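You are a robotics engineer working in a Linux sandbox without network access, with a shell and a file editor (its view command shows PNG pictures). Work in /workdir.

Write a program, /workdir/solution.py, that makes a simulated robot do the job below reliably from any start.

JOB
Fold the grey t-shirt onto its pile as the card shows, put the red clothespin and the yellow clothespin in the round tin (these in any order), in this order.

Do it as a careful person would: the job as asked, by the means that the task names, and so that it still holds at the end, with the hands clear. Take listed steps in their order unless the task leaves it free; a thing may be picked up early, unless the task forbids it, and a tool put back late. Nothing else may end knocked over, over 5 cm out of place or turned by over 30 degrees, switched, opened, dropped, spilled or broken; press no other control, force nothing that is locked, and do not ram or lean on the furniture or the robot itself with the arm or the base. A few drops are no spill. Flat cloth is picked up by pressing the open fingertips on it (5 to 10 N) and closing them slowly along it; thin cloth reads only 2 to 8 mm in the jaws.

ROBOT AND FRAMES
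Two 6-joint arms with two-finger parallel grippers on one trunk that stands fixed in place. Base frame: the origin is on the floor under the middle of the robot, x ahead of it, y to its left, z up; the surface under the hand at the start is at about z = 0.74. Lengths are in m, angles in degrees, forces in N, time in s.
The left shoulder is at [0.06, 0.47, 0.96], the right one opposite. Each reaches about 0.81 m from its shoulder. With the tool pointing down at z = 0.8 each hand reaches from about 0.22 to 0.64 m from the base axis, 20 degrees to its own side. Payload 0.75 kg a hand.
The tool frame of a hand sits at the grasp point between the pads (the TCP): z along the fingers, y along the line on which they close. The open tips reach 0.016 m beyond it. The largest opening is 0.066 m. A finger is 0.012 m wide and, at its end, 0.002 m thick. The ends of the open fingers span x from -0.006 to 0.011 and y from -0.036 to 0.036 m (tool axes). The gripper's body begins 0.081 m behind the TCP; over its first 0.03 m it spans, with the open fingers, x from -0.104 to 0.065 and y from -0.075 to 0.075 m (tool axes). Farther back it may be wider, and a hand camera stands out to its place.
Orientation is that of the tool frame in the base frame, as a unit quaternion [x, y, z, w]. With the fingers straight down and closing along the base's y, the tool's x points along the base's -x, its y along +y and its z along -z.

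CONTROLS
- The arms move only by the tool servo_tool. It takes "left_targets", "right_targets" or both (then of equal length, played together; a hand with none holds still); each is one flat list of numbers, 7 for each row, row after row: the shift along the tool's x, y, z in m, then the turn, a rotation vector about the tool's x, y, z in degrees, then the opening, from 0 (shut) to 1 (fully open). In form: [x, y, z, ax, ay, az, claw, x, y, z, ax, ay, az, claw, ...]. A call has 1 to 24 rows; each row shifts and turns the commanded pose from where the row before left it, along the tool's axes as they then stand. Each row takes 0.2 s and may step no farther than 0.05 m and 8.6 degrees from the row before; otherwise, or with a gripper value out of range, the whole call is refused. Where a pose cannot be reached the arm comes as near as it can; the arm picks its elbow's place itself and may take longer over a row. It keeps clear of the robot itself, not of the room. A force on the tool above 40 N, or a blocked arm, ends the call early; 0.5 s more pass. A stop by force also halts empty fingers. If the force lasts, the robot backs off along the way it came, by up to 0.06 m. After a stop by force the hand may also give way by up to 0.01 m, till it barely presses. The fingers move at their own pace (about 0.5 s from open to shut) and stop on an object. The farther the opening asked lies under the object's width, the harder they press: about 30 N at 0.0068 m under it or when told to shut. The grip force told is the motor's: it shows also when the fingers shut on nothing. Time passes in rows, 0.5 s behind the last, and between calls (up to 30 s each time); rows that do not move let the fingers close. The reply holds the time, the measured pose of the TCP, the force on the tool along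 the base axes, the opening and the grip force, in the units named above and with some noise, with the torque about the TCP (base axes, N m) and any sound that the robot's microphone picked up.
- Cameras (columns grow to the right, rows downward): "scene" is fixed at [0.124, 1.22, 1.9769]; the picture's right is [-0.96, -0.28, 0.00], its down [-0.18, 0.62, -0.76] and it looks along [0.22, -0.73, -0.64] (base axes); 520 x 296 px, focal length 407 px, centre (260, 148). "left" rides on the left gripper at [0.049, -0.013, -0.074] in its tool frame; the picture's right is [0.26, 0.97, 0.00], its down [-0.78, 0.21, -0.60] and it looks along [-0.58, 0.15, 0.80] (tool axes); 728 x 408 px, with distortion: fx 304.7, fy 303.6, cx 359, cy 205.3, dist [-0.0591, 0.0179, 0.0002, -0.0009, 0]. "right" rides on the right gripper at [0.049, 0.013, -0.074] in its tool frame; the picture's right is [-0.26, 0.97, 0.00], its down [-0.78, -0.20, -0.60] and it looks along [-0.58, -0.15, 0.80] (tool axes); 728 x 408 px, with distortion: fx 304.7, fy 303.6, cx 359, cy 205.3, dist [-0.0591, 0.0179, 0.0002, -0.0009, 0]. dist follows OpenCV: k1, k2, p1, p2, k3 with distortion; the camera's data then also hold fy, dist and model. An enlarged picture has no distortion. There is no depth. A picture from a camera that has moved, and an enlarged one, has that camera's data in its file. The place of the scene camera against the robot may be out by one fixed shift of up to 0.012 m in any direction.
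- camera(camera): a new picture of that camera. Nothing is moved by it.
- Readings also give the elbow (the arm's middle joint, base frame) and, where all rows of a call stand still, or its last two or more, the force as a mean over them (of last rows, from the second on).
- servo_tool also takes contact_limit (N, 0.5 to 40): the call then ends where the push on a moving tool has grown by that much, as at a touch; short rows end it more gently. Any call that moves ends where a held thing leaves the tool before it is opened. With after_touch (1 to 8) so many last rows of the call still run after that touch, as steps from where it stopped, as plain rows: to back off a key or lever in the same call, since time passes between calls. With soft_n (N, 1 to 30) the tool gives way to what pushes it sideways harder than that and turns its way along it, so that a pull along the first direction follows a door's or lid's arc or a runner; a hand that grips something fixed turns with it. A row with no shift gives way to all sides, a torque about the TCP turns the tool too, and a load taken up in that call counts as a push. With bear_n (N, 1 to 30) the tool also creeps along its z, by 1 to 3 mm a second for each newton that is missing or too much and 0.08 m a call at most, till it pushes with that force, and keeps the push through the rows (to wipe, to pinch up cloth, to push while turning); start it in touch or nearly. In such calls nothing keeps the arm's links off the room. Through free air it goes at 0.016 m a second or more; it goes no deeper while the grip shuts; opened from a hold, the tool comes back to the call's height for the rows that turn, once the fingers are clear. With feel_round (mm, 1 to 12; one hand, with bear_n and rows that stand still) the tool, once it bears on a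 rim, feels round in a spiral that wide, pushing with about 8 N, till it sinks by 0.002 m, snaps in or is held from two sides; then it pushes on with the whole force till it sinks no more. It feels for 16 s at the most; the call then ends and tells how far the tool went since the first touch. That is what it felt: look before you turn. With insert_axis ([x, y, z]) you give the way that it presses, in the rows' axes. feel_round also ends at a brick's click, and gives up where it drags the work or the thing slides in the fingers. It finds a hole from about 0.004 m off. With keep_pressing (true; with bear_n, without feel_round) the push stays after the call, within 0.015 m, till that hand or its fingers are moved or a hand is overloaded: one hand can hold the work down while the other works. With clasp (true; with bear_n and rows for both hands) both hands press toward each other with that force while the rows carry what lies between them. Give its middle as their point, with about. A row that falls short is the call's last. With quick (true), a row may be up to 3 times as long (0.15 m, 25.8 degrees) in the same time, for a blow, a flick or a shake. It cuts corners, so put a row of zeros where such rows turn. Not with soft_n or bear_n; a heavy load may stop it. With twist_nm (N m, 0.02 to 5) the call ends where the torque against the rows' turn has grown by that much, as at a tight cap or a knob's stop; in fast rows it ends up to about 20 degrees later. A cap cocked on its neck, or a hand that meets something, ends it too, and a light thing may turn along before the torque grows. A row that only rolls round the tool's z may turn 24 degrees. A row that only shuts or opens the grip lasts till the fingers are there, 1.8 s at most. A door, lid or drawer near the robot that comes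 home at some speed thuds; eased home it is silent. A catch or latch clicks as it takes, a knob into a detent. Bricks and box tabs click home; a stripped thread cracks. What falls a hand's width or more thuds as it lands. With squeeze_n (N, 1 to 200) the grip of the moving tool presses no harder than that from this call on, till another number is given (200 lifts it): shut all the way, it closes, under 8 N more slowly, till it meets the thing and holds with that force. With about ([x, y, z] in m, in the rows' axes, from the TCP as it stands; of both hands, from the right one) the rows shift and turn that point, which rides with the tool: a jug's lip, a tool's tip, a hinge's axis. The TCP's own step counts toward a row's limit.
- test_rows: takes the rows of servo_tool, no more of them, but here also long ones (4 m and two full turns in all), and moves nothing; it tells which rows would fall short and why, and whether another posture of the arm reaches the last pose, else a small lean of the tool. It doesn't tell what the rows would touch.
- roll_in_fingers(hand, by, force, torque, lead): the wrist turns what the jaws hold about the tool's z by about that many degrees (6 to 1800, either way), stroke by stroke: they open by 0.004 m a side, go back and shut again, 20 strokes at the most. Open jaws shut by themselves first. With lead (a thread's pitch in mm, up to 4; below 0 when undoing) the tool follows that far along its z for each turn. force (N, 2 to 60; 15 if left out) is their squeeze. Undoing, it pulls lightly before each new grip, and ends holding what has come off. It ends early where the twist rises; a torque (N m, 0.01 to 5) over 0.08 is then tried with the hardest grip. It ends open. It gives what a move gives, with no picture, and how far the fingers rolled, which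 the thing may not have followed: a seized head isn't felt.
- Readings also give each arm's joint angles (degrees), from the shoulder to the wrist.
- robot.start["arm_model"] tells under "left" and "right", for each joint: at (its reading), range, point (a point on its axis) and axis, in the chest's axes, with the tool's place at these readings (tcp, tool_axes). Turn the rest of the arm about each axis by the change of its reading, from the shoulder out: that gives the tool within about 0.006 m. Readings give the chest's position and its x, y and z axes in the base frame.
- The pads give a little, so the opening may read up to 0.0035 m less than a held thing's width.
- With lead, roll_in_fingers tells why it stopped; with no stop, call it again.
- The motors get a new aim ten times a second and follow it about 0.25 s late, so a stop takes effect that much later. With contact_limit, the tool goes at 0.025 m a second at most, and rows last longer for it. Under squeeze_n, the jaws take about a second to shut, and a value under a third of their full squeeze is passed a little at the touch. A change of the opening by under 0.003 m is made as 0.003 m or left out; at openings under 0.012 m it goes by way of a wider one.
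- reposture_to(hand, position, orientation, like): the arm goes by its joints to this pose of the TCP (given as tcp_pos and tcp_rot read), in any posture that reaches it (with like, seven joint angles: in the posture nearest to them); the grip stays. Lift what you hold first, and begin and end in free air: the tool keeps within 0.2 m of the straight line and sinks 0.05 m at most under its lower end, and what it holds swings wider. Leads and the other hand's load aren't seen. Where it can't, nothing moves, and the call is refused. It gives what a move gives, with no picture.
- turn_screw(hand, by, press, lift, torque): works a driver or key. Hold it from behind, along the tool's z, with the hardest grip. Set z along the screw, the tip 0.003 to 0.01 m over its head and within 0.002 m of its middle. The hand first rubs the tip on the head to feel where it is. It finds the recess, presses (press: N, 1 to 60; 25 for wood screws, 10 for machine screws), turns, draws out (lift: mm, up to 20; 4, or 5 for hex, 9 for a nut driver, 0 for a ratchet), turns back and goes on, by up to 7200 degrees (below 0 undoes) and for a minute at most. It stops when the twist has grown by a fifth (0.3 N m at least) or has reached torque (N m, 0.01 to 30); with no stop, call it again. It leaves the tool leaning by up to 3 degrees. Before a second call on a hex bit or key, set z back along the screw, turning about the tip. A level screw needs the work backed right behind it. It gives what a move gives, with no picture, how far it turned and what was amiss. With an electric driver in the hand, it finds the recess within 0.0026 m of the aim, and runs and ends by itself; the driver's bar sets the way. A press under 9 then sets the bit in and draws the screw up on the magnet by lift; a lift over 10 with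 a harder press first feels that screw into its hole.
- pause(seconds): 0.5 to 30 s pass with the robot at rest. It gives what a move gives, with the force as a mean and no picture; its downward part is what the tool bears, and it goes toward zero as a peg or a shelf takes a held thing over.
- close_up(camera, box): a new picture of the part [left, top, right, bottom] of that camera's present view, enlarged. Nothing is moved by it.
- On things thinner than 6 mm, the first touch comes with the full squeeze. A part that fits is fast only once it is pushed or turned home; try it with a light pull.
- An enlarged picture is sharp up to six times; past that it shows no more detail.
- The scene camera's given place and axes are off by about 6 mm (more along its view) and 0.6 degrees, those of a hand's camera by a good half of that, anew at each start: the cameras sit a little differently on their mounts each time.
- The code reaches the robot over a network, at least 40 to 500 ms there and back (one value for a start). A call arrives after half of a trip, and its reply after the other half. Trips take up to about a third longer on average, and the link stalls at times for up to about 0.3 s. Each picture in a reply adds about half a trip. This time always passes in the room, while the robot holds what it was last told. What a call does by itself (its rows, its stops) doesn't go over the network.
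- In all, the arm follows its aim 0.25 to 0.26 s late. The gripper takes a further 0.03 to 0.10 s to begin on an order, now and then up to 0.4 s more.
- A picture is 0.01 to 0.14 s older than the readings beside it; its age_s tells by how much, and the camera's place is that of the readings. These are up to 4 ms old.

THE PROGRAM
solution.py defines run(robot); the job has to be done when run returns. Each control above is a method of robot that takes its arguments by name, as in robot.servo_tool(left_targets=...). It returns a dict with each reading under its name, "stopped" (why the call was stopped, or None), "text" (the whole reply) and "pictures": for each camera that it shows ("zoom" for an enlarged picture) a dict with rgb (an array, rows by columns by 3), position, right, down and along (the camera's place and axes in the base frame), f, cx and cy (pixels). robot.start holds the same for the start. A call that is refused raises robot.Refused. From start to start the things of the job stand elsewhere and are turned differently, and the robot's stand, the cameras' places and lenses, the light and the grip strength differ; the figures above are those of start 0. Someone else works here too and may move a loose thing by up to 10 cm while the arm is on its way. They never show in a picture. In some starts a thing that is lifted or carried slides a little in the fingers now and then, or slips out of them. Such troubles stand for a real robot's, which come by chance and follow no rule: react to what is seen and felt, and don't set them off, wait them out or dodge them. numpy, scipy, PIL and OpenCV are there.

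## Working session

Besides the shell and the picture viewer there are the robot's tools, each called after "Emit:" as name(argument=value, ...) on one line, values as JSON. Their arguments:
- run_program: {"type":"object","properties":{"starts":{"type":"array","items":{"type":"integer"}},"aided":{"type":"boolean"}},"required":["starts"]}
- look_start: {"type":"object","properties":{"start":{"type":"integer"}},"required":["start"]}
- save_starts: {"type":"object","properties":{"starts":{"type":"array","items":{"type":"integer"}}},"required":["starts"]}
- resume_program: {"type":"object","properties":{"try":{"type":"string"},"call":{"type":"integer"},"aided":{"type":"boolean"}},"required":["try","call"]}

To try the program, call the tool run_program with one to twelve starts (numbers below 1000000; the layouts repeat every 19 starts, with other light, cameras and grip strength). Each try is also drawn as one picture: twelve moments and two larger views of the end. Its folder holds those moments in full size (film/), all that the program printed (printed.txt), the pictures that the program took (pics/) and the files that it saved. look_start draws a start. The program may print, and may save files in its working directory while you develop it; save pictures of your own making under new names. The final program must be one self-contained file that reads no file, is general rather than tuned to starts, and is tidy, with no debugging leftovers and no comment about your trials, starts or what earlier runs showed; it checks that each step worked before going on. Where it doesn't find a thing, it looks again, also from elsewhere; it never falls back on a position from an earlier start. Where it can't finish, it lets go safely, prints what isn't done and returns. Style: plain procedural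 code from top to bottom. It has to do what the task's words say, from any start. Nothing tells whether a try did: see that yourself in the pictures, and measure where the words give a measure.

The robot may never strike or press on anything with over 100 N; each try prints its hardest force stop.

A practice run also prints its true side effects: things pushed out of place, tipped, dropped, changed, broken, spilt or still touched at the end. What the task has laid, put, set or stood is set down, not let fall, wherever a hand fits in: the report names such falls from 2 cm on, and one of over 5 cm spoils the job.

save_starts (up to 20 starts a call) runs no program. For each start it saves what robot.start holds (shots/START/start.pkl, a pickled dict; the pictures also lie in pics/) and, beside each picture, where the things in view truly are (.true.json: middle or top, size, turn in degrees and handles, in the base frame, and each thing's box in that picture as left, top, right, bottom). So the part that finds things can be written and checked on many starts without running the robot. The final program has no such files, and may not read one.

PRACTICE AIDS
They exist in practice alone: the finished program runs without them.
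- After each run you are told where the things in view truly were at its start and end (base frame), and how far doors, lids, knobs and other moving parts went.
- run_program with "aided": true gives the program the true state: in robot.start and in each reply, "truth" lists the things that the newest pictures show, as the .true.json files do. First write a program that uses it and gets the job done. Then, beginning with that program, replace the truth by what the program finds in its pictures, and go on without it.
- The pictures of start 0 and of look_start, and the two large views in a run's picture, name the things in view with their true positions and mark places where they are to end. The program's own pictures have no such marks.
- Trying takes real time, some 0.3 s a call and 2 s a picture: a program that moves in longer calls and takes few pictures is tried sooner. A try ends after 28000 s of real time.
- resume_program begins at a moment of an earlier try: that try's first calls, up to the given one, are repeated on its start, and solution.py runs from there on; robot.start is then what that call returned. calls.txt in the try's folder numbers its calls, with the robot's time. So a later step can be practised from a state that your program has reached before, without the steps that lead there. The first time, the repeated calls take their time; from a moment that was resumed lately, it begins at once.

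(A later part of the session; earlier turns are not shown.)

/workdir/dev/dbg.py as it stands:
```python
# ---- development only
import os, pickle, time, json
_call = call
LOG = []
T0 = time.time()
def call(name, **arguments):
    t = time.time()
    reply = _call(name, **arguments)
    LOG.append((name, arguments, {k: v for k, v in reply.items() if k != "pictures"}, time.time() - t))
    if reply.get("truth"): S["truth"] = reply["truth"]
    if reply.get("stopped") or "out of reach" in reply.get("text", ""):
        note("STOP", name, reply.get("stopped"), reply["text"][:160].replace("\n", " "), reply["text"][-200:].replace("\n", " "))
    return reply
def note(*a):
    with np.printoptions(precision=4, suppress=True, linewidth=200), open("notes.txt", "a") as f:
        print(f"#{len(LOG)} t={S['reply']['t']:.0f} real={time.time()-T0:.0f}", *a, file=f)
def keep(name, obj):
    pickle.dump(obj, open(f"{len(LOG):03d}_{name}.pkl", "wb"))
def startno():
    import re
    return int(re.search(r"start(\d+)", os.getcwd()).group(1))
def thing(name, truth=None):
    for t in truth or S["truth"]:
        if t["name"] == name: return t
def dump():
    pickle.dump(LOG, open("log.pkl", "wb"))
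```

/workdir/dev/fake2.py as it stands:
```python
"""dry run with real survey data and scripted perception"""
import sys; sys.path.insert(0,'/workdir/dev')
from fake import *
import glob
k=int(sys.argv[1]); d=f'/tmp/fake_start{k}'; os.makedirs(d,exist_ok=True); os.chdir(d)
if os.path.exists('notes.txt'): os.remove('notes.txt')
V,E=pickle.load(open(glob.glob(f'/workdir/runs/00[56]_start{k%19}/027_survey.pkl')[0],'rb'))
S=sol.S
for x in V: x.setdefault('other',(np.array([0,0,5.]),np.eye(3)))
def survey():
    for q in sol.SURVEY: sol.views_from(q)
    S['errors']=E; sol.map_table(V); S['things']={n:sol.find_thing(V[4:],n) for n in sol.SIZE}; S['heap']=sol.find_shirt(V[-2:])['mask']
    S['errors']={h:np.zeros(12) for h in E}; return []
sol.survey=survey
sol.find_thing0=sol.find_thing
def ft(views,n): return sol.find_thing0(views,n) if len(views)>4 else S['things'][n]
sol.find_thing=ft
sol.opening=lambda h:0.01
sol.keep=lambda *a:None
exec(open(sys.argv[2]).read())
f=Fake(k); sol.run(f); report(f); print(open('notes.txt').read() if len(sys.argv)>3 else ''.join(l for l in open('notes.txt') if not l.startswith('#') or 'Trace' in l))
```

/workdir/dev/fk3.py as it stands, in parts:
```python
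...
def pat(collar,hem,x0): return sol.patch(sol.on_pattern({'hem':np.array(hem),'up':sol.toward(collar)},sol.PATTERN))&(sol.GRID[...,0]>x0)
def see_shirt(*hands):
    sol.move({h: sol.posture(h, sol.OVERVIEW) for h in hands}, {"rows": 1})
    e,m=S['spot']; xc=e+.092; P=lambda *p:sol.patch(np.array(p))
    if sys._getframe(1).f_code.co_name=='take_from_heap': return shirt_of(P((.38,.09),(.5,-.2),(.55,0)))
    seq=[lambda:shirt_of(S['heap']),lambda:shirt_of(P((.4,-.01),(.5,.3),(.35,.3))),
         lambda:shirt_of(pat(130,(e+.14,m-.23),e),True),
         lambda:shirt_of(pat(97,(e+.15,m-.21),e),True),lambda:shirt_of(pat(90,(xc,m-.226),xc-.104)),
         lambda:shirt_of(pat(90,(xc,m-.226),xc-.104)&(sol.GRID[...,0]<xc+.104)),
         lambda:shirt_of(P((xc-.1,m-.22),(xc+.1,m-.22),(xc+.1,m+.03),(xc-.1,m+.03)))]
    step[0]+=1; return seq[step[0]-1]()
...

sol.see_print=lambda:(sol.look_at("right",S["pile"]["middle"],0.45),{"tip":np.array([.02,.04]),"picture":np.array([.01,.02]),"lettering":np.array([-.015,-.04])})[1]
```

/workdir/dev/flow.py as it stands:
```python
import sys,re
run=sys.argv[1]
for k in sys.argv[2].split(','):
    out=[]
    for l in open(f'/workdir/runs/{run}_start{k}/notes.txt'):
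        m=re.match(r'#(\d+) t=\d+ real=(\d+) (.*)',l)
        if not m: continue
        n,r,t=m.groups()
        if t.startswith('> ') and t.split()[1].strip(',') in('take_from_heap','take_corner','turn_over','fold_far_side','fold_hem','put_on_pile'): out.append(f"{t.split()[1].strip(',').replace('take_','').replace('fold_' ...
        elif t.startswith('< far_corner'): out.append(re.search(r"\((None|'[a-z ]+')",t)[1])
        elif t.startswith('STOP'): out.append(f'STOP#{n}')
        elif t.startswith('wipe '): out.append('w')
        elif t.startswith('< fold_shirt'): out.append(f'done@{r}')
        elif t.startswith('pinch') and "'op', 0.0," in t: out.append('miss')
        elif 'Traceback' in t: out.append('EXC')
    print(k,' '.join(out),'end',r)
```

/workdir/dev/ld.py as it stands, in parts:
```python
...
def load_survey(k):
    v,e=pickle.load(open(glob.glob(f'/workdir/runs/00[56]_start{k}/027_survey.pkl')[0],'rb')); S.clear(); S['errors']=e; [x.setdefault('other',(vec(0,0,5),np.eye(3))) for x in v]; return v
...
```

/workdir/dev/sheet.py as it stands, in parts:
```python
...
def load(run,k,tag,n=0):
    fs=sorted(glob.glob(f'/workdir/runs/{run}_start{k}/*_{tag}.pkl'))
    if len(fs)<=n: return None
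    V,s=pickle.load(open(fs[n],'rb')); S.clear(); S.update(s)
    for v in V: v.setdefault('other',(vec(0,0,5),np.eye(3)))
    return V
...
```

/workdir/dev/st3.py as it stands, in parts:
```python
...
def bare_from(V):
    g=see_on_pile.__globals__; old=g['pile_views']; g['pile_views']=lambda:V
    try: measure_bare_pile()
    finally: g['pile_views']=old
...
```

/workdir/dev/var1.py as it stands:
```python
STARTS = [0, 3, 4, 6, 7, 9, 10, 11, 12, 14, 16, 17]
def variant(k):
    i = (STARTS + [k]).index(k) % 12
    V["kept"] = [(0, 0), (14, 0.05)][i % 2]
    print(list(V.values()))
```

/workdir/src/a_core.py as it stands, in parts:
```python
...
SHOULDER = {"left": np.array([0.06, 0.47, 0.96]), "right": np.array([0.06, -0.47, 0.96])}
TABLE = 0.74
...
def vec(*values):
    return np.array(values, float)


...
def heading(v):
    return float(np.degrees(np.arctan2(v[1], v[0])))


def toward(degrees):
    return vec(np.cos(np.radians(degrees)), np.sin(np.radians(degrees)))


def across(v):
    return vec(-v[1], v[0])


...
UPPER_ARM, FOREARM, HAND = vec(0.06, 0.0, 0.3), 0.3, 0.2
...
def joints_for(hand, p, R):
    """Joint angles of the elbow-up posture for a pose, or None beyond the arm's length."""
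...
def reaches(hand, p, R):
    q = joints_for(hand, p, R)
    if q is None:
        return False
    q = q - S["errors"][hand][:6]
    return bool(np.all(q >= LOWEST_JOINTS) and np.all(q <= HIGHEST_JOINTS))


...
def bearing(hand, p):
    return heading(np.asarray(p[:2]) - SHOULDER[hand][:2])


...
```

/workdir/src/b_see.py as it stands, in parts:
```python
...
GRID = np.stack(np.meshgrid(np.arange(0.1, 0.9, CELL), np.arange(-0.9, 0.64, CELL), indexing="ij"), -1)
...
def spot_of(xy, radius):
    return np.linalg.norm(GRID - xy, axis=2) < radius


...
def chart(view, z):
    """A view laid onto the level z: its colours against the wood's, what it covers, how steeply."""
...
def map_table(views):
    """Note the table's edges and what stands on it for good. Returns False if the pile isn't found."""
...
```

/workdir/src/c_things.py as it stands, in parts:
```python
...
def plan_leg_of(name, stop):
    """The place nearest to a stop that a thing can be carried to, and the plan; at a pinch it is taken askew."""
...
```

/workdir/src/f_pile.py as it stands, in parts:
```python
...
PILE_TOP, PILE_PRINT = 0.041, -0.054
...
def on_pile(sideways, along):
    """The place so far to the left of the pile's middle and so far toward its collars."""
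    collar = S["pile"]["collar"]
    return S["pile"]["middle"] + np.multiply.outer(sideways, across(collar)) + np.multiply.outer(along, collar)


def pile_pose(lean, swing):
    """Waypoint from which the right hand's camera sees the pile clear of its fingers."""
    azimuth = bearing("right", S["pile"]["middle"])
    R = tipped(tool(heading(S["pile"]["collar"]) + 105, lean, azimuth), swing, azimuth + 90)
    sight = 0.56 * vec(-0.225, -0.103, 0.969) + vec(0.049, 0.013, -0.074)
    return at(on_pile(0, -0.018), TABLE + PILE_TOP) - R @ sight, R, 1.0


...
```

```bash
cd /workdir; cat > /tmp/mk.py <<'EOF'
import sys,pickle,time; sys.path.insert(0,'/workdir/dev')
from st3 import *
V=load('017',0,'bare',0); bare_from(V); R=[relief(V)]
for k,n in ((8,0),(8,1),(1,0),(1,1),(2,0),(2,1),(5,1)):
        V=load('016',k,'zoom',n); cs=[]
        for v in V:
            y=chart(v,TABLE+PILE_TOP+.024)['yellow']&spot_of(on_pile(0,-.01),.1); cs.append(GRID[y].mean(0))
        S['misplaced']=[c-np.mean(cs,0)-.008*across(S['pile']['collar']) for c in cs]
        R.append(relief(V))
pickle.dump(R,open('/workdir/dev/reliefs.pkl','wb'))
EOF
python /tmp/mk.py
python - <<'EOF'
p='/workdir/dev/fk3.py'; s=open(p).read()
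s=s.replace("def see_shirt(*hands):","def see_shirt(*hands,thick=False):")
s=s[:s.index("sol.see_print")]+'''RR=pickle.load(open('/workdir/dev/reliefs.pkl','rb')); cnt=[0]
def relief(views):
    cnt[0]+=1; return RR[0] if cnt[0]==1 else RR[1+(cnt[0]-2)%7]
sol.relief=relief
'''
open(p,'w').write(s)
EOF
dev/build.sh src/[a-g]_*.py dev/dbg.py dev/wrap.py dev/var1.py; for k in 0 3 6 7 9 16; do echo == $k; timeout 300 python dev/fake2.py $k /workdir/dev/fk3.py 2>&1 | tail -12; done; grep -E "stroke|faults|lay_again" /tmp/fake_start0/notes.txt | head -60
```

```text
== 0
[(0, 0)]
sim time 508.20000000000005 rows 1773 least gap 0.161 at row 838 largest joint step 47.7
       [0., 0.],
       [0., 0.]]), array([ 0.4144, -0.4828]))

== 3
[(14, 0.05)]
sim time 586.1999999999997 rows 2071 least gap 0.161 at row 947 largest joint step 27.3
       [0., 0.],
       [0., 0.]]), array([ 0.4391, -0.6079]))

== 6
[(14, 0.05)]
sim time 508.7999999999999 rows 1776 least gap 0.161 at row 826 largest joint step 32.6
       [0., 0.],
       [0., 0.]]), array([ 0.4283, -0.4714]))

== 7
[(0, 0)]
sim time 600.3999999999994 rows 2118 least gap 0.161 at row 1064 largest joint step 27.3
       [0., 0.],
       [0., 0.]]), array([ 0.4424, -0.6055]))

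== 9
[(14, 0.05)]
sim time 536.3999999999999 rows 1870 least gap 0.161 at row 832 largest joint step 28.8
       [0., 0.],
       [0., 0.]]), array([ 0.503 , -0.5184]))

== 16
[(0, 0)]
sim time 513.9999999999998 rows 1802 least gap 0.161 at row 831 largest joint step 27.3
       [0., 0.],
       [0., 0.]]), array([ 0.571 , -0.4716]))

#124 t=278 real=6 faults level 0.030 True [('short -0.104 -0.055', 3.35), ('aside -0.07', 3.22), ('short -0.045 -0.118', 3.2), ('short 0.045 -0.118', 2.03)]
#124 t=278 real=6 stroke [0.0253 0.08   0.0397 0.     0.011  1.     0.011  1.    ]
#133 t=292 real=6 faults level 0.026 True [('bump', 1.14), ('short 0.045 -0.118', 0.9), ('short -0.045 -0.118', 0.9), ('along', 0.68)]
#133 t=292 real=6 stroke [-0.0452  0.08   -0.02    0.      0.011   1.      0.011   1.    ]
#142 t=305 real=6 faults level 0.024 True [('short -0.045 -0.118', 1.6), ('short -0.104 -0.055', 1.4), ('bump', 1.24), ('aside -0.07', 1.11)]
#142 t=305 real=6 stroke [-0.0262 -0.07   -0.0388  0.      0.011   1.      0.011   1.    ]
#151 t=319 real=6 faults level 0.024 True [('long -0.104 0.05', 1.22), ('long -0.104 -0.055', 1.0), ('aside 0.08', 0.9), ('short -0.045 -0.118', 0.7)]
#151 t=319 real=6 stroke [ 0.0461 -0.07    0.02    0.      0.011   1.      0.011   1.    ]
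#160 t=332 real=6 faults level 0.022 True [('bump', 1.33), ('along', 1.15), ('short -0.104 -0.055', 1.13), ('short -0.045 -0.118', 1.0)]
#160 t=332 real=6 stroke [-0.037 -0.047 -0.063 -0.063  0.022  0.     0.015  0.   ]
#169 t=346 real=6 faults level 0.024 True [('bump', 0.86), ('short -0.045 -0.118', 0.8), ('long 0.104 0.05', 0.67), ('aside -0.07', 0.66)]
#169 t=346 real=6 stroke [ 0.0742 -0.0602  0.0258 -0.0258  0.024   0.      0.017   0.    ]
#178 t=360 real=6 faults level 0.022 True [('short -0.104 0.05', 1.7), ('short 0.045 -0.118', 1.1), ('along', 0.89), ('short -0.104 -0.055', 0.6)]
#178 t=360 real=6 stroke [-0.04   0.05  -0.034  0.     0.006  2.5    0.006  2.5  ]
#187 t=373 real=6 faults level 0.030 True [('short -0.104 -0.055', 3.35), ('aside -0.07', 3.22), ('short -0.045 -0.118', 3.2), ('short 0.045 -0.118', 2.03)]
#187 t=373 real=6 stroke [-0.007 -0.055 -0.035  0.     0.006  2.5    0.006  2.5  ]
#196 t=387 real=7 faults level 0.026 True [('bump', 1.14), ('short 0.045 -0.118', 0.9), ('short -0.045 -0.118', 0.9), ('along', 0.68)]
#196 t=387 real=7 stroke [ 0.045 -0.07   0.    -0.018  0.006  2.5    0.006  2.5  ]
#205 t=401 real=7 faults level 0.024 True [('short -0.045 -0.118', 1.6), ('short -0.104 -0.055', 1.4), ('bump', 1.24), ('aside -0.07', 1.11)]
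#205 t=401 real=7 stroke [-0.045 -0.056  0.    -0.032  0.006  2.5    0.006  2.5  ]
#214 t=418 real=7 faults level 0.024 True [('long -0.104 0.05', 1.22), ('long -0.104 -0.055', 1.0), ('aside 0.08', 0.9), ('short -0.045 -0.118', 0.7)]
#214 t=418 real=7 stroke [-0.096  0.05   0.022 -0.     0.006  2.5    0.006  2.5  ]
#223 t=431 real=7 faults level 0.022 True [('bump', 1.33), ('along', 1.15), ('short -0.104 -0.055', 1.13), ('short -0.045 -0.118', 1.0)]
#223 t=431 real=7 stroke [ 0.     -0.0489  0.     -0.0191  0.006   2.5     0.006   2.5   ]
#232 t=446 real=7 faults level 0.024 True [('bump', 0.86), ('short -0.045 -0.118', 0.8), ('long 0.104 0.05', 0.67), ('aside -0.07', 0.66)]
```

```bash
cd /workdir; cat > /tmp/p4.py <<'EOF'
import sys,time; sys.path.insert(0,'/workdir/dev')
from big import *
V=load('016',3,'see',1)
for start,hd,goal in (((0.656,0.157),59.5,(0.35,0.3)),((0.66,0.0),40,(0.35,0.3)),((0.66,0.0),130,(0.35,0.3)),((0.68,0.1),60,(0.35,-0.3))):
    S['things']['red']=(vec(*start),hd)
    t=time.process_time(); end,plan=plan_leg_of('red',vec(*goal)); print(start,hd,end,plan and (plan[0],heading(plan[2][:2,1]),np.degrees(np.arccos(-plan[2][2,2]))),round(time.process_time()-t,1))
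EOF
python /tmp/p4.py
cat >> dev/fake.py <<'EOF'
def jumps(f,over=30):
    for i,(a,b) in enumerate(zip(f.trace,f.trace[1:])):
        for h in a:
            if a[h][2] is not None and b[h][2] is not None and np.abs(a[h][2]-b[h][2]).max()>over: print(i,h,a[h][0].round(3),a[h][2].round(),b[h][2].round())
EOF
sed -i 's/report(f); print/report(f); jumps(f); print/' dev/fake2.py; python dev/fake2.py 0 /workdir/dev/fk3.py | head -30
```

```text
(0.656, 0.157) 59.5 [0.35 0.3 ] ('left', 105.5, np.float64(40.00000000000001)) 1.9
(0.66, 0.0) 40 [0.35 0.3 ] None 3.5
(0.66, 0.0) 130 [0.35 0.3 ] None 3.4
(0.68, 0.1) 60 [ 0.35 -0.3 ] None 4.3
[(0, 0)]
sim time 508.20000000000005 rows 1773 least gap 0.161 at row 838 largest joint step 47.7
918 right [ 0.183 -0.472  1.203] [ -8. -46.  98.   5. 111. -18.] [ 40. -52. 103. -14. 113.  20.]
1014 right [ 0.183 -0.472  1.203] [ -8. -46.  98.   5. 111. -18.] [ 40. -52. 103. -14. 113.  20.]
1060 right [ 0.183 -0.472  1.203] [ -8. -46.  98.   5. 111. -18.] [ 40. -52. 103. -14. 113.  20.]
1104 right [ 0.183 -0.472  1.203] [ -8. -46.  98.   5. 111. -18.] [ 40. -52. 103. -14. 113.  20.]
1147 right [ 0.183 -0.472  1.203] [ -8. -46.  98.   5. 111. -18.] [ 40. -52. 103. -14. 113.  20.]
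1188 right [ 0.183 -0.472  1.203] [ -8. -46.  98.   5. 111. -18.] [ 40. -52. 103. -14. 113.  20.]
1237 right [ 0.183 -0.472  1.203] [ -8. -46.  98.   5. 111. -18.] [ 40. -52. 103. -14. 113.  20.]
1280 right [ 0.183 -0.472  1.203] [ -8. -46.  98.   5. 111. -18.] [ 40. -52. 103. -14. 113.  20.]
1325 right [ 0.183 -0.472  1.203] [ -8. -46.  98.   5. 111. -18.] [ 40. -52. 103. -14. 113.  20.]
1368 right [ 0.183 -0.472  1.203] [ -8. -46.  98.   5. 111. -18.] [ 40. -52. 103. -14. 113.  20.]
1417 right [ 0.183 -0.472  1.203] [ -8. -46.  98.   5. 111. -18.] [ 40. -52. 103. -14. 113.  20.]
1474 right [ 0.183 -0.472  1.203] [ -8. -46.  98.   5. 111. -18.] [ 40. -52. 103. -14. 113.  20.]
1519 right [ 0.183 -0.472  1.203] [ -8. -46.  98.   5. 111. -18.] [ 40. -52. 103. -14. 113.  20.]
1568 right [ 0.183 -0.472  1.203] [ -8. -46.  98.   5. 111. -18.] [ 40. -52. 103. -14. 113.  20.]
       [0., 0.],
       [0., 0.]]), array([ 0.4144, -0.4828]))
```

```bash
cd /workdir; cat > /tmp/p5.py <<'EOF'
import sys,time; sys.path.insert(0,'/workdir/dev')
from big import *
for k in range(19):
    V=load_survey(k); map_table(V); out=[]
    for l0 in (0,-8):
        lean = next((lean for lean in range(l0, 30, 2) if all(reaches("right", *pile_pose(lean, swing)[:2]) for swing in (-11, 11))), 30)
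        r=[]
        for pose in (pile_pose(lean, 11), pile_pose(lean + 14, 0), pile_pose(lean, -11)):
            w=pose[0]-HAND*pose[1][:,2]-SHOULDER['right']; r.append(round(w[:2]@toward(bearing('right',S['pile']['middle'])),3))
        out.append((lean,r,joints_for('right',*pile_pose(lean+14,0)[:2]).round()))
    print(k,S['pile']['middle'],out)
EOF
python /tmp/p5.py | sed 's/np.float64//g'
```

```text
0 [ 0.414 -0.483] [(6, [(0.182), (0.027), (0.182)], array([ 40., -52., 103., -14., 113.,  20.])), (6, [(0.182), (0.027), (0.182)], array([ 40., -52., 103., -14., 113.,  20.]))]
1 [ 0.405 -0.664] [(6, [(0.233), (0.078), (0.233)], array([-62., -43., 100.,  11., 105., -85.])), (6, [(0.233), (0.078), (0.233)], array([-62., -43., 100.,  11., 105., -85.]))]
2 [ 0.465 -0.679] [(8, [(0.279), (0.127), (0.279)], array([-55., -36.,  99.,  10.,  97., -90.])), (8, [(0.279), (0.127), (0.279)], array([-55., -36.,  99.,  10.,  97., -90.]))]
3 [ 0.433 -0.612] [(8, [(0.217), (0.065), (0.217)], array([-63., -45., 103.,  15., 104., -96.])), (8, [(0.217), (0.065), (0.217)], array([-63., -45., 103.,  15., 104., -96.]))]
4 [ 0.393 -0.713] [(4, [(0.272), (0.116), (0.272)], array([-60., -37.,  95.,   7., 105., -77.])), (4, [(0.272), (0.116), (0.272)], array([-60., -37.,  95.,   7., 105., -77.]))]
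5 [ 0.435 -0.623] [(6, [(0.23), (0.076), (0.23)], array([-24., -46., 102.,   1., 104., -30.])), (6, [(0.23), (0.076), (0.23)], array([-24., -46., 102.,   1., 104., -30.]))]
6 [ 0.411 -0.46 ] [(6, [(0.177), (0.023), (0.177)], array([ 40., -53., 103., -13., 113.,  14.])), (6, [(0.177), (0.023), (0.177)], array([ 40., -53., 103., -13., 113.,  14.]))]
7 [ 0.442 -0.606] [(6, [(0.233), (0.079), (0.233)], array([-37., -45., 102.,   6., 104., -56.])), (6, [(0.233), (0.079), (0.233)], array([-37., -45., 102.,   6., 104., -56.]))]
8 [ 0.391 -0.558] [(6, [(0.167), (0.013), (0.167)], array([-33., -55., 104.,   6., 112., -44.])), (6, [(0.167), (0.013), (0.167)], array([-33., -55., 104.,   6., 112., -44.]))]
9 [ 0.494 -0.53 ] [(6, [(0.269), (0.115), (0.269)], array([ 11., -38.,  99.,  -6., 101.,  10.])), (6, [(0.269), (0.115), (0.269)], array([ 11., -38.,  99.,  -6., 101.,  10.]))]
10 [ 0.429 -0.719] [(8, [(0.285), (0.132), (0.285)], array([ -66.,  -33.,   96.,   12.,   98., -107.])), (8, [(0.285), (0.132), (0.285)], array([ -66.,  -33.,   96.,   12.,   98., -107.]))]
11 [ 0.491 -0.515] [(6, [(0.258), (0.105), (0.258)], array([-15., -41., 100.,   3., 101., -45.])), (6, [(0.258), (0.105), (0.258)], array([-15., -41., 100.,   3., 101., -45.]))]
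12 [ 0.404 -0.511] [(6, [(0.172), (0.018), (0.172)], array([-52., -53., 104.,  16., 115., -75.])), (6, [(0.172), (0.018), (0.172)], array([-52., -53., 104.,  16., 115., -75.]))]
13 [ 0.48  -0.557] [(6, [(0.255), (0.101), (0.255)], array([ -1., -42., 100.,  -4., 101.,  -8.])), (6, [(0.255), (0.101), (0.255)], array([ -1., -42., 100.,  -4., 101.,  -8.]))]
14 [ 0.452 -0.573] [(4, [(0.253), (0.097), (0.253)], array([-22., -41.,  98.,   2., 105., -41.])), (4, [(0.253), (0.097), (0.253)], array([-22., -41.,  98.,   2., 105., -41.]))]
15 [ 0.393 -0.565] [(8, [(0.148), (-0.004), (0.148)], array([109., -58., 107., -29., 140.,  80.])), (8, [(0.148), (-0.004), (0.148)], array([109., -58., 107., -29., 140.,  80.]))]
16 [ 0.54  -0.469] [(6, [(0.307), (0.153), (0.307)], array([  9., -33.,  96.,  -3.,  97.,  -7.])), (6, [(0.307), (0.153), (0.307)], array([  9., -33.,  96.,  -3.,  97.,  -7.]))]
17 [ 0.462 -0.625] [(6, [(0.255), (0.101), (0.255)], array([-26., -42., 101.,   2., 101., -37.])), (6, [(0.255), (0.101), (0.255)], array([-26., -42., 101.,   2., 101., -37.]))]
18 [ 0.412 -0.574] [(8, [(0.17), (0.018), (0.17)], array([ 35., -54., 106., -18., 113.,  26.])), (8, [(0.17), (0.018), (0.17)], array([ 35., -54., 106., -18., 113.,  26.]))]
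```

```bash
cd /workdir; sed -i 's/pile_pose(lean + 14, 0)/pile_pose(lean + 9, 0)/' src/f_pile.py; dev/build.sh src/[a-g]_*.py dev/dbg.py dev/wrap.py dev/var1.py; for k in 15 8; do timeout 300 python dev/fake2.py $k /workdir/dev/fk3.py 2>&1 | head -5; done; rm -rf old/src018; cp -r src old/src018
```

```text
[(0, 0)]
sim time 498.40000000000003 rows 1720 least gap 0.161 at row 820 largest joint step 29.8
       [0., 0.],
       [0., 0.]]), array([ 0.3934, -0.5655]))

[(0, 0)]
sim time 587.2000000000002 rows 2056 least gap 0.161 at row 925 largest joint step 30.9
1009 right [ 0.159 -0.5    1.203] [-20. -49.  99.   2. 113. -34.] [ 11. -42.  95. -10. 115. -10.]
       [0., 0.],
       [0., 0.]]), array([ 0.4027, -0.5601]))
```

Emit:
run_program(starts=[0,3,4,6,7,9,10,11,12,14,16,17], aided=true)

```text
start 0: the program ran to its end; ended at 550 s after 217 calls; force stops 0; side effects: wt tee is still touched; picture: runs/018_start0/film.png
truly, at the start (base frame, m): grey t-shirt middle [0.518, -0.031, 0.766], its own corners (two of the hem, then the upper outer ends) [[0.459, -0.032, 0.746], [0.501, 0.002, 0.742], [0.515, -0.066, 0.741], [0.571, 0.105, 0.747]], the middle of its top edge [0.57, -0.011, 0.742], 20% lying open; red clothespin middle [0.389, 0.09, 0.745], turned 71.0 degrees; tin top [0.56, 0.301, 0.744], turned -118.0 degrees; yellow clothespin middle [0.484, 0.137, 0.745], turned -85.0 degrees; round tin middle [0.56, 0.301, 0.765], turned -118.0 degrees
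truly, at the end (base frame, m): grey t-shirt middle [0.367, 0.248, 0.84], its own corners (two of the hem, then the upper outer ends) [[0.387, 0.232, 0.741], [0.291, 0.014, 0.742], [0.379, 0.284, 0.741], [0.379, 0.317, 0.969]], the middle of its top edge [0.442, 0.323, 0.926], 22% lying open; red clothespin middle [0.303, 0.479, 0.745], turned 70.0 degrees; tin top [0.611, 0.469, 0.744], turned -120.0 degrees; yellow clothespin middle [0.412, 0.469, 0.745], turned -85.0 degrees; round tin middle [0.611, 0.469, 0.765], turned -120.0 degrees
[(0, 0)]
EXC

start 3: the program ran to its end; ended at 621 s after 311 calls; force stops 0; side effects: none; picture: runs/018_start3/film.png
truly, at the start (base frame, m): grey t-shirt middle [0.562, -0.346, 0.766], its own corners (two of the hem, then the upper outer ends) [[0.503, -0.352, 0.746], [0.542, -0.315, 0.742], [0.562, -0.381, 0.741], [0.604, -0.206, 0.747]], the middle of its top edge [0.612, -0.321, 0.742], 20% lying open; red clothespin middle [0.37, -0.082, 0.745], turned 146.0 degrees; tin top [0.524, -0.007, 0.744], turned -113.0 degrees; yellow clothespin middle [0.512, 0.132, 0.745], turned 173.0 degrees; round tin middle [0.524, -0.007, 0.765], turned -113.0 degrees
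truly, at the end (base frame, m): grey t-shirt middle [0.429, -0.618, 0.794], its own corners (two of the hem, then the upper outer ends) [[0.466, -0.482, 0.793], [0.561, -0.685, 0.781], [0.46, -0.548, 0.795], [0.469, -0.635, 0.796]], the middle of its top edge [0.541, -0.557, 0.784], 31% lying open; red clothespin middle [0.516, -0.021, 0.749], turned 69.0 degrees; tin top [0.518, -0.015, 0.744], turned -107.0 degrees; yellow clothespin middle [0.521, -0.014, 0.76], turned -117.0 degrees; round tin middle [0.518, -0.015, 0.765], turned -107.0 degrees
[(14, 0.05)]

start 4: the program ran to its end; ended at 609 s after 297 calls; force stops 0; side effects: none; picture: runs/018_start4/film.png
truly, at the start (base frame, m): grey t-shirt middle [0.553, -0.329, 0.766], its own corners (two of the hem, then the upper outer ends) [[0.497, -0.352, 0.746], [0.524, -0.305, 0.742], [0.562, -0.363, 0.741], [0.552, -0.183, 0.747]], the middle of its top edge [0.593, -0.291, 0.742], 20% lying open; red clothespin middle [0.349, 0.113, 0.745], turned 78.0 degrees; tin top [0.525, 0.018, 0.744], turned -124.0 degrees; yellow clothespin middle [0.42, -0.115, 0.745], turned -172.0 degrees; round tin middle [0.525, 0.018, 0.765], turned -124.0 degrees
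truly, at the end (base frame, m): grey t-shirt middle [0.398, -0.72, 0.795], its own corners (two of the hem, then the upper outer ends) [[0.504, -0.665, 0.787], [0.509, -0.751, 0.785], [0.427, -0.659, 0.807], [0.422, -0.766, 0.79]], the middle of its top edge [0.52, -0.678, 0.785], 27% lying open; red clothespin middle [0.524, 0.002, 0.749], turned 62.0 degrees; tin top [0.526, 0.013, 0.744], turned -121.0 degrees; yellow clothespin middle [0.529, 0.01, 0.76], turned 26.0 degrees; round tin middle [0.526, 0.013, 0.765], turned -121.0 degrees; folded grey t-shirt middle [0.408, -0.713, 0.771], turned -83.0 degrees; folded grey t-shirt middle [0.409, -0.704, 0.75], turned -85.0 degrees
[(0, 0)]

start 6: the program ran to its end; ended at 621 s after 272 calls; force stops 0; side effects: none; picture: runs/018_start6/film.png
truly, at the start (base frame, m): grey t-shirt middle [0.471, -0.2, 0.766], its own corners (two of the hem, then the upper outer ends) [[0.419, -0.229, 0.746], [0.441, -0.18, 0.742], [0.485, -0.233, 0.741], [0.455, -0.055, 0.747]], the middle of its top edge [0.508, -0.158, 0.742], 20% lying open; red clothespin middle [0.265, 0.316, 0.745], turned -11.0 degrees; tin top [0.456, 0.117, 0.744], turned -61.0 degrees; yellow clothespin middle [0.334, 0.075, 0.745], turned 91.0 degrees; round tin middle [0.456, 0.117, 0.765], turned -61.0 degrees; folded grey t-shirt middle [0.419, -0.459, 0.771], turned -86.0 degrees; folded grey t-shirt middle [0.418, -0.453, 0.75], turned -89.0 degrees
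truly, at the end (base frame, m): grey t-shirt middle [0.394, -0.454, 0.796], its own corners (two of the hem, then the upper outer ends) [[0.465, -0.409, 0.797], [0.494, -0.525, 0.783], [0.429, -0.395, 0.814], [0.401, -0.488, 0.787]], the middle of its top edge [0.522, -0.424, 0.787], 28% lying open; red clothespin middle [0.315, 0.439, 0.745], turned -11.0 degrees; tin top [0.657, 0.42, 0.744], turned -58.0 degrees; yellow clothespin middle [0.478, 0.44, 0.745], turned 91.0 degrees; folded grey t-shirt middle [0.419, -0.459, 0.771], turned -86.0 degrees; folded grey t-shirt middle [0.418, -0.453, 0.75], turned -89.0 degrees; folding card middle [0.731, -0.494, 0.873], turned -82.0 degrees
[(14, 0.05)]
EXC

start 7: the program ran to its end; ended at 701 s after 349 calls; force stops 0; side effects: none; picture: runs/018_start7/film.png
truly, at the start (base frame, m): grey t-shirt middle [0.521, -0.232, 0.766], its own corners (two of the hem, then the upper outer ends) [[0.463, -0.248, 0.746], [0.495, -0.205, 0.742], [0.526, -0.266, 0.741], [0.537, -0.087, 0.747]], the middle of its top edge [0.565, -0.199, 0.742], 21% lying open; red clothespin middle [0.525, 0.098, 0.745], turned 32.0 degrees; tin top [0.527, -0.009, 0.744], turned -79.0 degrees; yellow clothespin middle [0.39, 0.082, 0.745], turned 57.0 degrees; round tin middle [0.527, -0.009, 0.765], turned -79.0 degrees
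truly, at the end (base frame, m): grey t-shirt middle [0.44, -0.606, 0.793], its own corners (two of the hem, then the upper outer ends) [[0.514, -0.565, 0.783], [0.524, -0.62, 0.788], [0.496, -0.548, 0.804], [0.481, -0.654, 0.793]], the middle of its top edge [0.573, -0.594, 0.783], 27% lying open; red clothespin middle [0.515, -0.026, 0.749], turned -115.0 degrees; tin top [0.516, -0.018, 0.744], turned -65.0 degrees; yellow clothespin middle [0.516, -0.026, 0.76], turned -156.0 degrees; round tin middle [0.516, -0.018, 0.765], turned -65.0 degrees
[(0, 0)]

start 9: the program ran to its end; ended at 755 s after 374 calls; force stops 0; side effects: none; picture: runs/018_start9/film.png
truly, at the start (base frame, m): grey t-shirt middle [0.545, -0.155, 0.766], its own corners (two of the hem, then the upper outer ends) [[0.502, -0.196, 0.746], [0.51, -0.143, 0.742], [0.566, -0.183, 0.741], [0.491, -0.019, 0.747]], the middle of its top edge [0.569, -0.105, 0.742], 21% lying open; red clothespin middle [0.351, -0.019, 0.745], turned -1.0 degrees; tin top [0.588, 0.106, 0.744], turned -57.0 degrees; yellow clothespin middle [0.318, 0.235, 0.745], turned 120.0 degrees; round tin middle [0.588, 0.106, 0.765], turned -57.0 degrees
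truly, at the end (base frame, m): grey t-shirt middle [0.444, -0.53, 0.786], its own corners (two of the hem, then the upper outer ends) [[0.569, -0.524, 0.788], [0.541, -0.623, 0.791], [0.494, -0.49, 0.803], [0.445, -0.593, 0.789]], the middle of its top edge [0.553, -0.553, 0.801], 24% lying open; red clothespin middle [0.581, 0.105, 0.749], turned -5.0 degrees; tin top [0.582, 0.108, 0.744], turned -54.0 degrees; yellow clothespin middle [0.583, 0.108, 0.76], turned 120.0 degrees; round tin middle [0.582, 0.108, 0.765], turned -54.0 degrees; folded grey t-shirt middle [0.507, -0.532, 0.75], turned -109.0 degrees; folded grey t-shirt middle [0.528, -0.536, 0.771], turned -105.0 degrees
[(14, 0.05)]
The shirt is not folded onto its pile.

start 10: the program ran to its end; ended at 713 s after 339 calls; force stops 0; side effects: none; picture: runs/018_start10/film.png
truly, at the start (base frame, m): grey t-shirt middle [0.441, -0.359, 0.766], its own corners (two of the hem, then the upper outer ends) [[0.382, -0.37, 0.746], [0.418, -0.329, 0.742], [0.444, -0.394, 0.741], [0.47, -0.216, 0.747]], the middle of its top edge [0.488, -0.33, 0.742], 20% lying open; red clothespin middle [0.387, -0.061, 0.745], turned -148.0 degrees; tin top [0.518, 0.034, 0.744], turned -67.0 degrees; yellow clothespin middle [0.267, 0.029, 0.745], turned 36.0 degrees; round tin middle [0.518, 0.034, 0.765], turned -67.0 degrees
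truly, at the end (base frame, m): grey t-shirt middle [0.41, -0.736, 0.795], its own corners (two of the hem, then the upper outer ends) [[0.453, -0.626, 0.787], [0.508, -0.733, 0.788], [0.398, -0.672, 0.797], [0.431, -0.762, 0.793]], the middle of its top edge [0.507, -0.649, 0.783], 27% lying open; red clothespin middle [0.486, 0.023, 0.749], turned -147.0 degrees; tin top [0.483, 0.023, 0.744], turned -60.0 degrees; yellow clothespin middle [0.483, 0.016, 0.76], turned 62.0 degrees; round tin middle [0.483, 0.023, 0.765], turned -60.0 degrees; folded grey t-shirt middle [0.426, -0.727, 0.771], turned -59.0 degrees; folded grey t-shirt middle [0.421, -0.725, 0.75], turned -61.0 degrees
[(0, 0)]

start 11: the program ran to its end; ended at 704 s after 356 calls; force stops 0; side effects: none; picture: runs/018_start11/film.png
truly, at the start (base frame, m): grey t-shirt middle [0.633, -0.266, 0.766], its own corners (two of the hem, then the upper outer ends) [[0.584, -0.3, 0.746], [0.6, -0.249, 0.742], [0.65, -0.297, 0.741], [0.602, -0.123, 0.747]], the middle of its top edge [0.665, -0.22, 0.742], 20% lying open; red clothespin middle [0.403, 0.067, 0.745], turned 99.0 degrees; yellow clothespin middle [0.305, 0.034, 0.745], turned -60.0 degrees; folded grey t-shirt middle [0.492, -0.518, 0.771], turned -72.0 degrees; folded grey t-shirt middle [0.49, -0.509, 0.75], turned -75.0 degrees; round tin middle [0.675, 0.164, 0.765], turned -56.0 degrees
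truly, at the end (base frame, m): grey t-shirt middle [0.473, -0.525, 0.792], its own corners (two of the hem, then the upper outer ends) [[0.556, -0.443, 0.787], [0.578, -0.537, 0.784], [0.493, -0.471, 0.798], [0.501, -0.563, 0.787]], the middle of its top edge [0.595, -0.478, 0.783], 27% lying open; red clothespin middle [0.654, 0.183, 0.749], turned 142.0 degrees; tin top [0.647, 0.188, 0.744], turned -70.0 degrees; yellow clothespin middle [0.649, 0.187, 0.76], turned -46.0 degrees; round tin middle [0.647, 0.188, 0.765], turned -70.0 degrees; folded grey t-shirt middle [0.519, -0.522, 0.771], turned -78.0 degrees; folded grey t-shirt middle [0.504, -0.509, 0.75], turned -77.0 degrees; mug middle [0.93, 0.29, 0.787], turned -90.0 degrees
[(14, 0.05)]

start 12: the program ran to its end; ended at 613 s after 327 calls; force stops 0; side effects: none; picture: runs/018_start12/film.png
truly, at the start (base frame, m): grey t-shirt middle [0.509, -0.125, 0.766], its own corners (two of the hem, then the upper outer ends) [[0.449, -0.123, 0.746], [0.493, -0.091, 0.742], [0.504, -0.16, 0.741], [0.569, 0.008, 0.747]], the middle of its top edge [0.561, -0.108, 0.742], 20% lying open; red clothespin middle [0.337, 0.134, 0.745], turned -138.0 degrees; tin top [0.53, 0.222, 0.744], turned -105.0 degrees; yellow clothespin middle [0.326, 0.21, 0.745], turned -6.0 degrees; round tin middle [0.53, 0.222, 0.765], turned -105.0 degrees
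truly, at the end (base frame, m): grey t-shirt middle [0.397, -0.497, 0.794], its own corners (two of the hem, then the upper outer ends) [[0.468, -0.422, 0.783], [0.502, -0.54, 0.79], [0.428, -0.441, 0.797], [0.416, -0.513, 0.807]], the middle of its top edge [0.517, -0.465, 0.783], 28% lying open; red clothespin middle [0.531, 0.221, 0.749], turned -138.0 degrees; tin top [0.53, 0.22, 0.744], turned -94.0 degrees; yellow clothespin middle [0.531, 0.22, 0.76], turned -6.0 degrees; round tin middle [0.53, 0.22, 0.765], turned -94.0 degrees; mug middle [0.83, 0.39, 0.787], turned -90.0 degrees
[(0, 0)]

start 14: the program ran to its end; ended at 783 s after 429 calls; force stops 1, the hardest at 40 N; side effects: none; picture: runs/018_start14/film.png
truly, at the start (base frame, m): grey t-shirt middle [0.493, -0.238, 0.766], its own corners (two of the hem, then the upper outer ends) [[0.441, -0.265, 0.746], [0.463, -0.216, 0.742], [0.506, -0.27, 0.741], [0.479, -0.092, 0.747]], the middle of its top edge [0.53, -0.196, 0.742], 20% lying open; red clothespin middle [0.516, -0.043, 0.745], turned -165.0 degrees; tin top [0.666, 0.17, 0.744], turned -109.0 degrees; yellow clothespin middle [0.482, 0.118, 0.745], turned 2.0 degrees; folded grey t-shirt middle [0.464, -0.576, 0.771], turned -84.0 degrees; folded grey t-shirt middle [0.465, -0.569, 0.75], turned -87.0 degrees; round tin middle [0.666, 0.17, 0.765], turned -109.0 degrees
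truly, at the end (base frame, m): grey t-shirt middle [0.462, -0.555, 0.795], its own corners (two of the hem, then the upper outer ends) [[0.539, -0.495, 0.783], [0.553, -0.6, 0.785], [0.49, -0.506, 0.808], [0.509, -0.564, 0.791]], the middle of its top edge [0.592, -0.551, 0.77], 28% lying open; red clothespin middle [0.646, 0.173, 0.749], turned 169.0 degrees; tin top [0.641, 0.176, 0.744], turned -126.0 degrees; yellow clothespin middle [0.645, 0.349, 0.745], turned 3.0 degrees
[(14, 0.05)]
The yellow clothespin is not in the tin.

start 16: the program ran to its end; ended at 695 s after 390 calls; force stops 0; side effects: none; picture: runs/018_start16/film.png
truly, at the start (base frame, m): grey t-shirt middle [0.488, -0.127, 0.766], its own corners (two of the hem, then the upper outer ends) [[0.431, -0.145, 0.746], [0.462, -0.101, 0.742], [0.495, -0.162, 0.741], [0.5, 0.018, 0.747]], the middle of its top edge [0.531, -0.093, 0.742], 20% lying open; red clothespin middle [0.353, 0.315, 0.745], turned 38.0 degrees; tin top [0.597, 0.161, 0.744], turned -80.0 degrees; yellow clothespin middle [0.423, 0.179, 0.745], turned -116.0 degrees; round tin middle [0.597, 0.161, 0.765], turned -80.0 degrees
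truly, at the end (base frame, m): grey t-shirt middle [0.502, -0.477, 0.788], its own corners (two of the hem, then the upper outer ends) [[0.601, -0.436, 0.795], [0.601, -0.539, 0.792], [0.553, -0.426, 0.804], [0.53, -0.527, 0.786]], the middle of its top edge [0.622, -0.457, 0.801], 25% lying open; red clothespin middle [0.602, 0.161, 0.749], turned -22.0 degrees; tin top [0.599, 0.16, 0.744], turned -80.0 degrees; yellow clothespin middle [0.43, 0.401, 0.745], turned -116.0 degrees
[(0, 0)]
The shirt is not folded onto its pile.
The yellow clothespin is not in the tin.

start 17: the program ran to its end; ended at 660 s after 353 calls; force stops 1, the hardest at 40 N; side effects: none; picture: runs/018_start17/film.png
truly, at the start (base frame, m): grey t-shirt middle [0.563, -0.229, 0.766], its own corners (two of the hem, then the upper outer ends) [[0.52, -0.27, 0.746], [0.528, -0.217, 0.742], [0.584, -0.257, 0.741], [0.509, -0.093, 0.747]], the middle of its top edge [0.587, -0.179, 0.742], 20% lying open; red clothespin middle [0.32, 0.215, 0.745], turned 141.0 degrees; tin top [0.497, 0.018, 0.744], turned 15.0 degrees; yellow clothespin middle [0.349, -0.084, 0.745], turned 28.0 degrees; round tin middle [0.497, 0.018, 0.765], turned 15.0 degrees
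truly, at the end (base frame, m): grey t-shirt middle [0.458, -0.626, 0.795], its own corners (two of the hem, then the upper outer ends) [[0.557, -0.592, 0.785], [0.566, -0.659, 0.796], [0.506, -0.598, 0.807], [0.46, -0.657, 0.787]], the middle of its top edge [0.586, -0.624, 0.789], 27% lying open; red clothespin middle [0.493, 0.007, 0.749], turned -148.0 degrees; tin top [0.488, 0.011, 0.744], turned 21.0 degrees; yellow clothespin middle [0.486, 0.021, 0.758], turned -106.0 degrees; round tin middle [0.488, 0.011, 0.765], turned 21.0 degrees; folded grey t-shirt middle [0.485, -0.632, 0.771], turned -97.0 degrees; folded grey t-shirt middle [0.479, -0.631, 0.75], turned -98.0 degrees
[(14, 0.05)]
```

```bash
cd /workdir; sed -i "s/t.startswith('wipe ')/t.startswith('stroke ')/; s/'put_on_pile')/'put_on_pile','lay_again')/" dev/flow.py; python dev/flow.py 018 0,3,4,6,7,9,10,11,12,14,16,17; for k in 0 6; do tail -22 runs/018_start$k/notes.txt | cut -c1-250; done
```

```text
0 from_heap@177 'hem' corner@1478 'other sleeve' corner@2471 STOP#128 'other sleeve' corner@3192 'other sleeve' corner@3869 'other sleeve' STOP#201 corner@4325 EXC end 4560
3 from_heap@240 'hem' turn_over@1508 STOP#115 far_side@1802 hem@2039 put_on_pile@2377 w w w w w w w w w w done@3307 end 3468
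4 from_heap@265 'hem' turn_over@1649 far_side@1883 hem@2110 put_on_pile@2460 w w w w w w w w w done@3455 end 3606
6 from_heap@195 'hem' STOP#94 corner@1657 None 'other sleeve' STOP#142 turn_over@3452 STOP#154 turn_over@3621 far_side@3778 hem@3861 put_on_pile@4008 w w w w w w w EXC end 4509
7 from_heap@305 'hem' turn_over@1626 far_side@1925 hem@2182 put_on_pile@2505 w w w w w w w w w w w w w done@3498 end 3631
9 from_heap@236 STOP#93 'hem' turn_over@1653 far_side@1894 hem@2226 STOP#137 put_on_pile@2479 STOP#153 w w w w w w w w w w w w w w w w lay_again@3898 done@4077 end 4223
10 from_heap@278 'hem' turn_over@1665 far_side@2094 hem@2242 put_on_pile@2507 w w w w w w w w w w w w done@3470 end 3659
11 from_heap@245 'hem' turn_over@1570 far_side@1784 hem@2027 put_on_pile@2237 w w w w w w w w w w w w w w done@3415 end 3628
12 from_heap@190 'other sleeve' turn_over@1227 STOP#104 turn_over@1499 far_side@1785 hem@1973 STOP#138 put_on_pile@2289 w w w w w w w w w w w w w done@3429 end 3529
14 from_heap@190 'hem' corner@1414 'other sleeve' turn_over@2366 turn_over@2561 STOP#144 turn_over@2802 far_side@3026 hem@3290 STOP#181 put_on_pile@3429 w w w w w w done@3874 end 4205
16 from_heap@193 'hem' turn_over@1520 STOP#106 far_side@1817 hem@2109 put_on_pile@2497 w w w w w w w w lay_again@3518 STOP#234 done@3672 end 4032
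17 from_heap@298 STOP#110 'hem' turn_over@1637 STOP#139 far_side@1926 hem@2171 STOP#160 STOP#164 put_on_pile@2422 w w w w w w w w w w w w w done@3347 end 3461
    if not pinch({"right": just_inside(shirt["mask"], tail)}):
           ~~~~~^^^^^^^^^^^^^^^^^^^^^^^^^^^^^^^^^^^^^^^^^^^^^
  File "solution.py", line 980, in pinch
    try_pinch(grips, min(width + more, 1.0), force, floor)
    ~~~~~~~~~^^^^^^^^^^^^^^^^^^^^^^^^^^^^^^^^^^^^^^^^^^^^^
  File "solution.py", line 1663, in try_pinch
    t = time.time(); _try(grips, *a)
                     ~~~~^^^^^^^^^^^
  File "solution.py", line 972, in try_pinch
    if not move(dict({h: (press[h] + 0.002 * UP, None, None) for h in grips}, rows=3), {"rows": 1},
           ~~~~^^^^^^^^^^^^^^^^^^^^^^^^^^^^^^^^^^^^^^^^^^^^^^^^^^^^^^^^^^^^^^^^^^^^^^^^^^^^^^^^^^^^
                dict({h: (press[h], None, 0.1) for h in grips}, rows=5), {h: (None, None, 0.0) for h in grips}, lift):
                ^^^^^^^^^^^^^^^^^^^^^^^^^^^^^^^^^^^^^^^^^^^^^^^^^^^^^^^^^^^^^^^^^^^^^^^^^^^^^^^^^^^^^^^^^^^^^^^^^^^^^
  File "solution.py", line 1667, in move
    ok = _move(*way, **k)
  File "solution.py", line 242, in move
    reply = call("servo_tool", **targets)
  File "solution.py", line 1624, in call
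    S["over"] = 1; raise RuntimeError("time")
                   ^^^^^^^^^^^^^^^^^^^^^^^^^^
RuntimeError: time

  File "solution.py", line 1691, in see_on_pile
    look = _see_on_pile()
  File "solution.py", line 1372, in see_on_pile
    heights, mark = relief(pile_views())
                           ~~~~~~~~~~^^
  File "solution.py", line 1686, in pile_views
    views = _pile_views()
  File "solution.py", line 1307, in pile_views
    rise(["right"], 0.15)
    ~~~~^^^^^^^^^^^^^^^^^
  File "solution.py", line 708, in rise
    move(low)
    ~~~~^^^^^
  File "solution.py", line 1667, in move
    ok = _move(*way, **k)
  File "solution.py", line 242, in move
    reply = call("servo_tool", **targets)
  File "solution.py", line 1624, in call
    S["over"] = 1; raise RuntimeError("time")
                   ^^^^^^^^^^^^^^^^^^^^^^^^^^
RuntimeError: time
```

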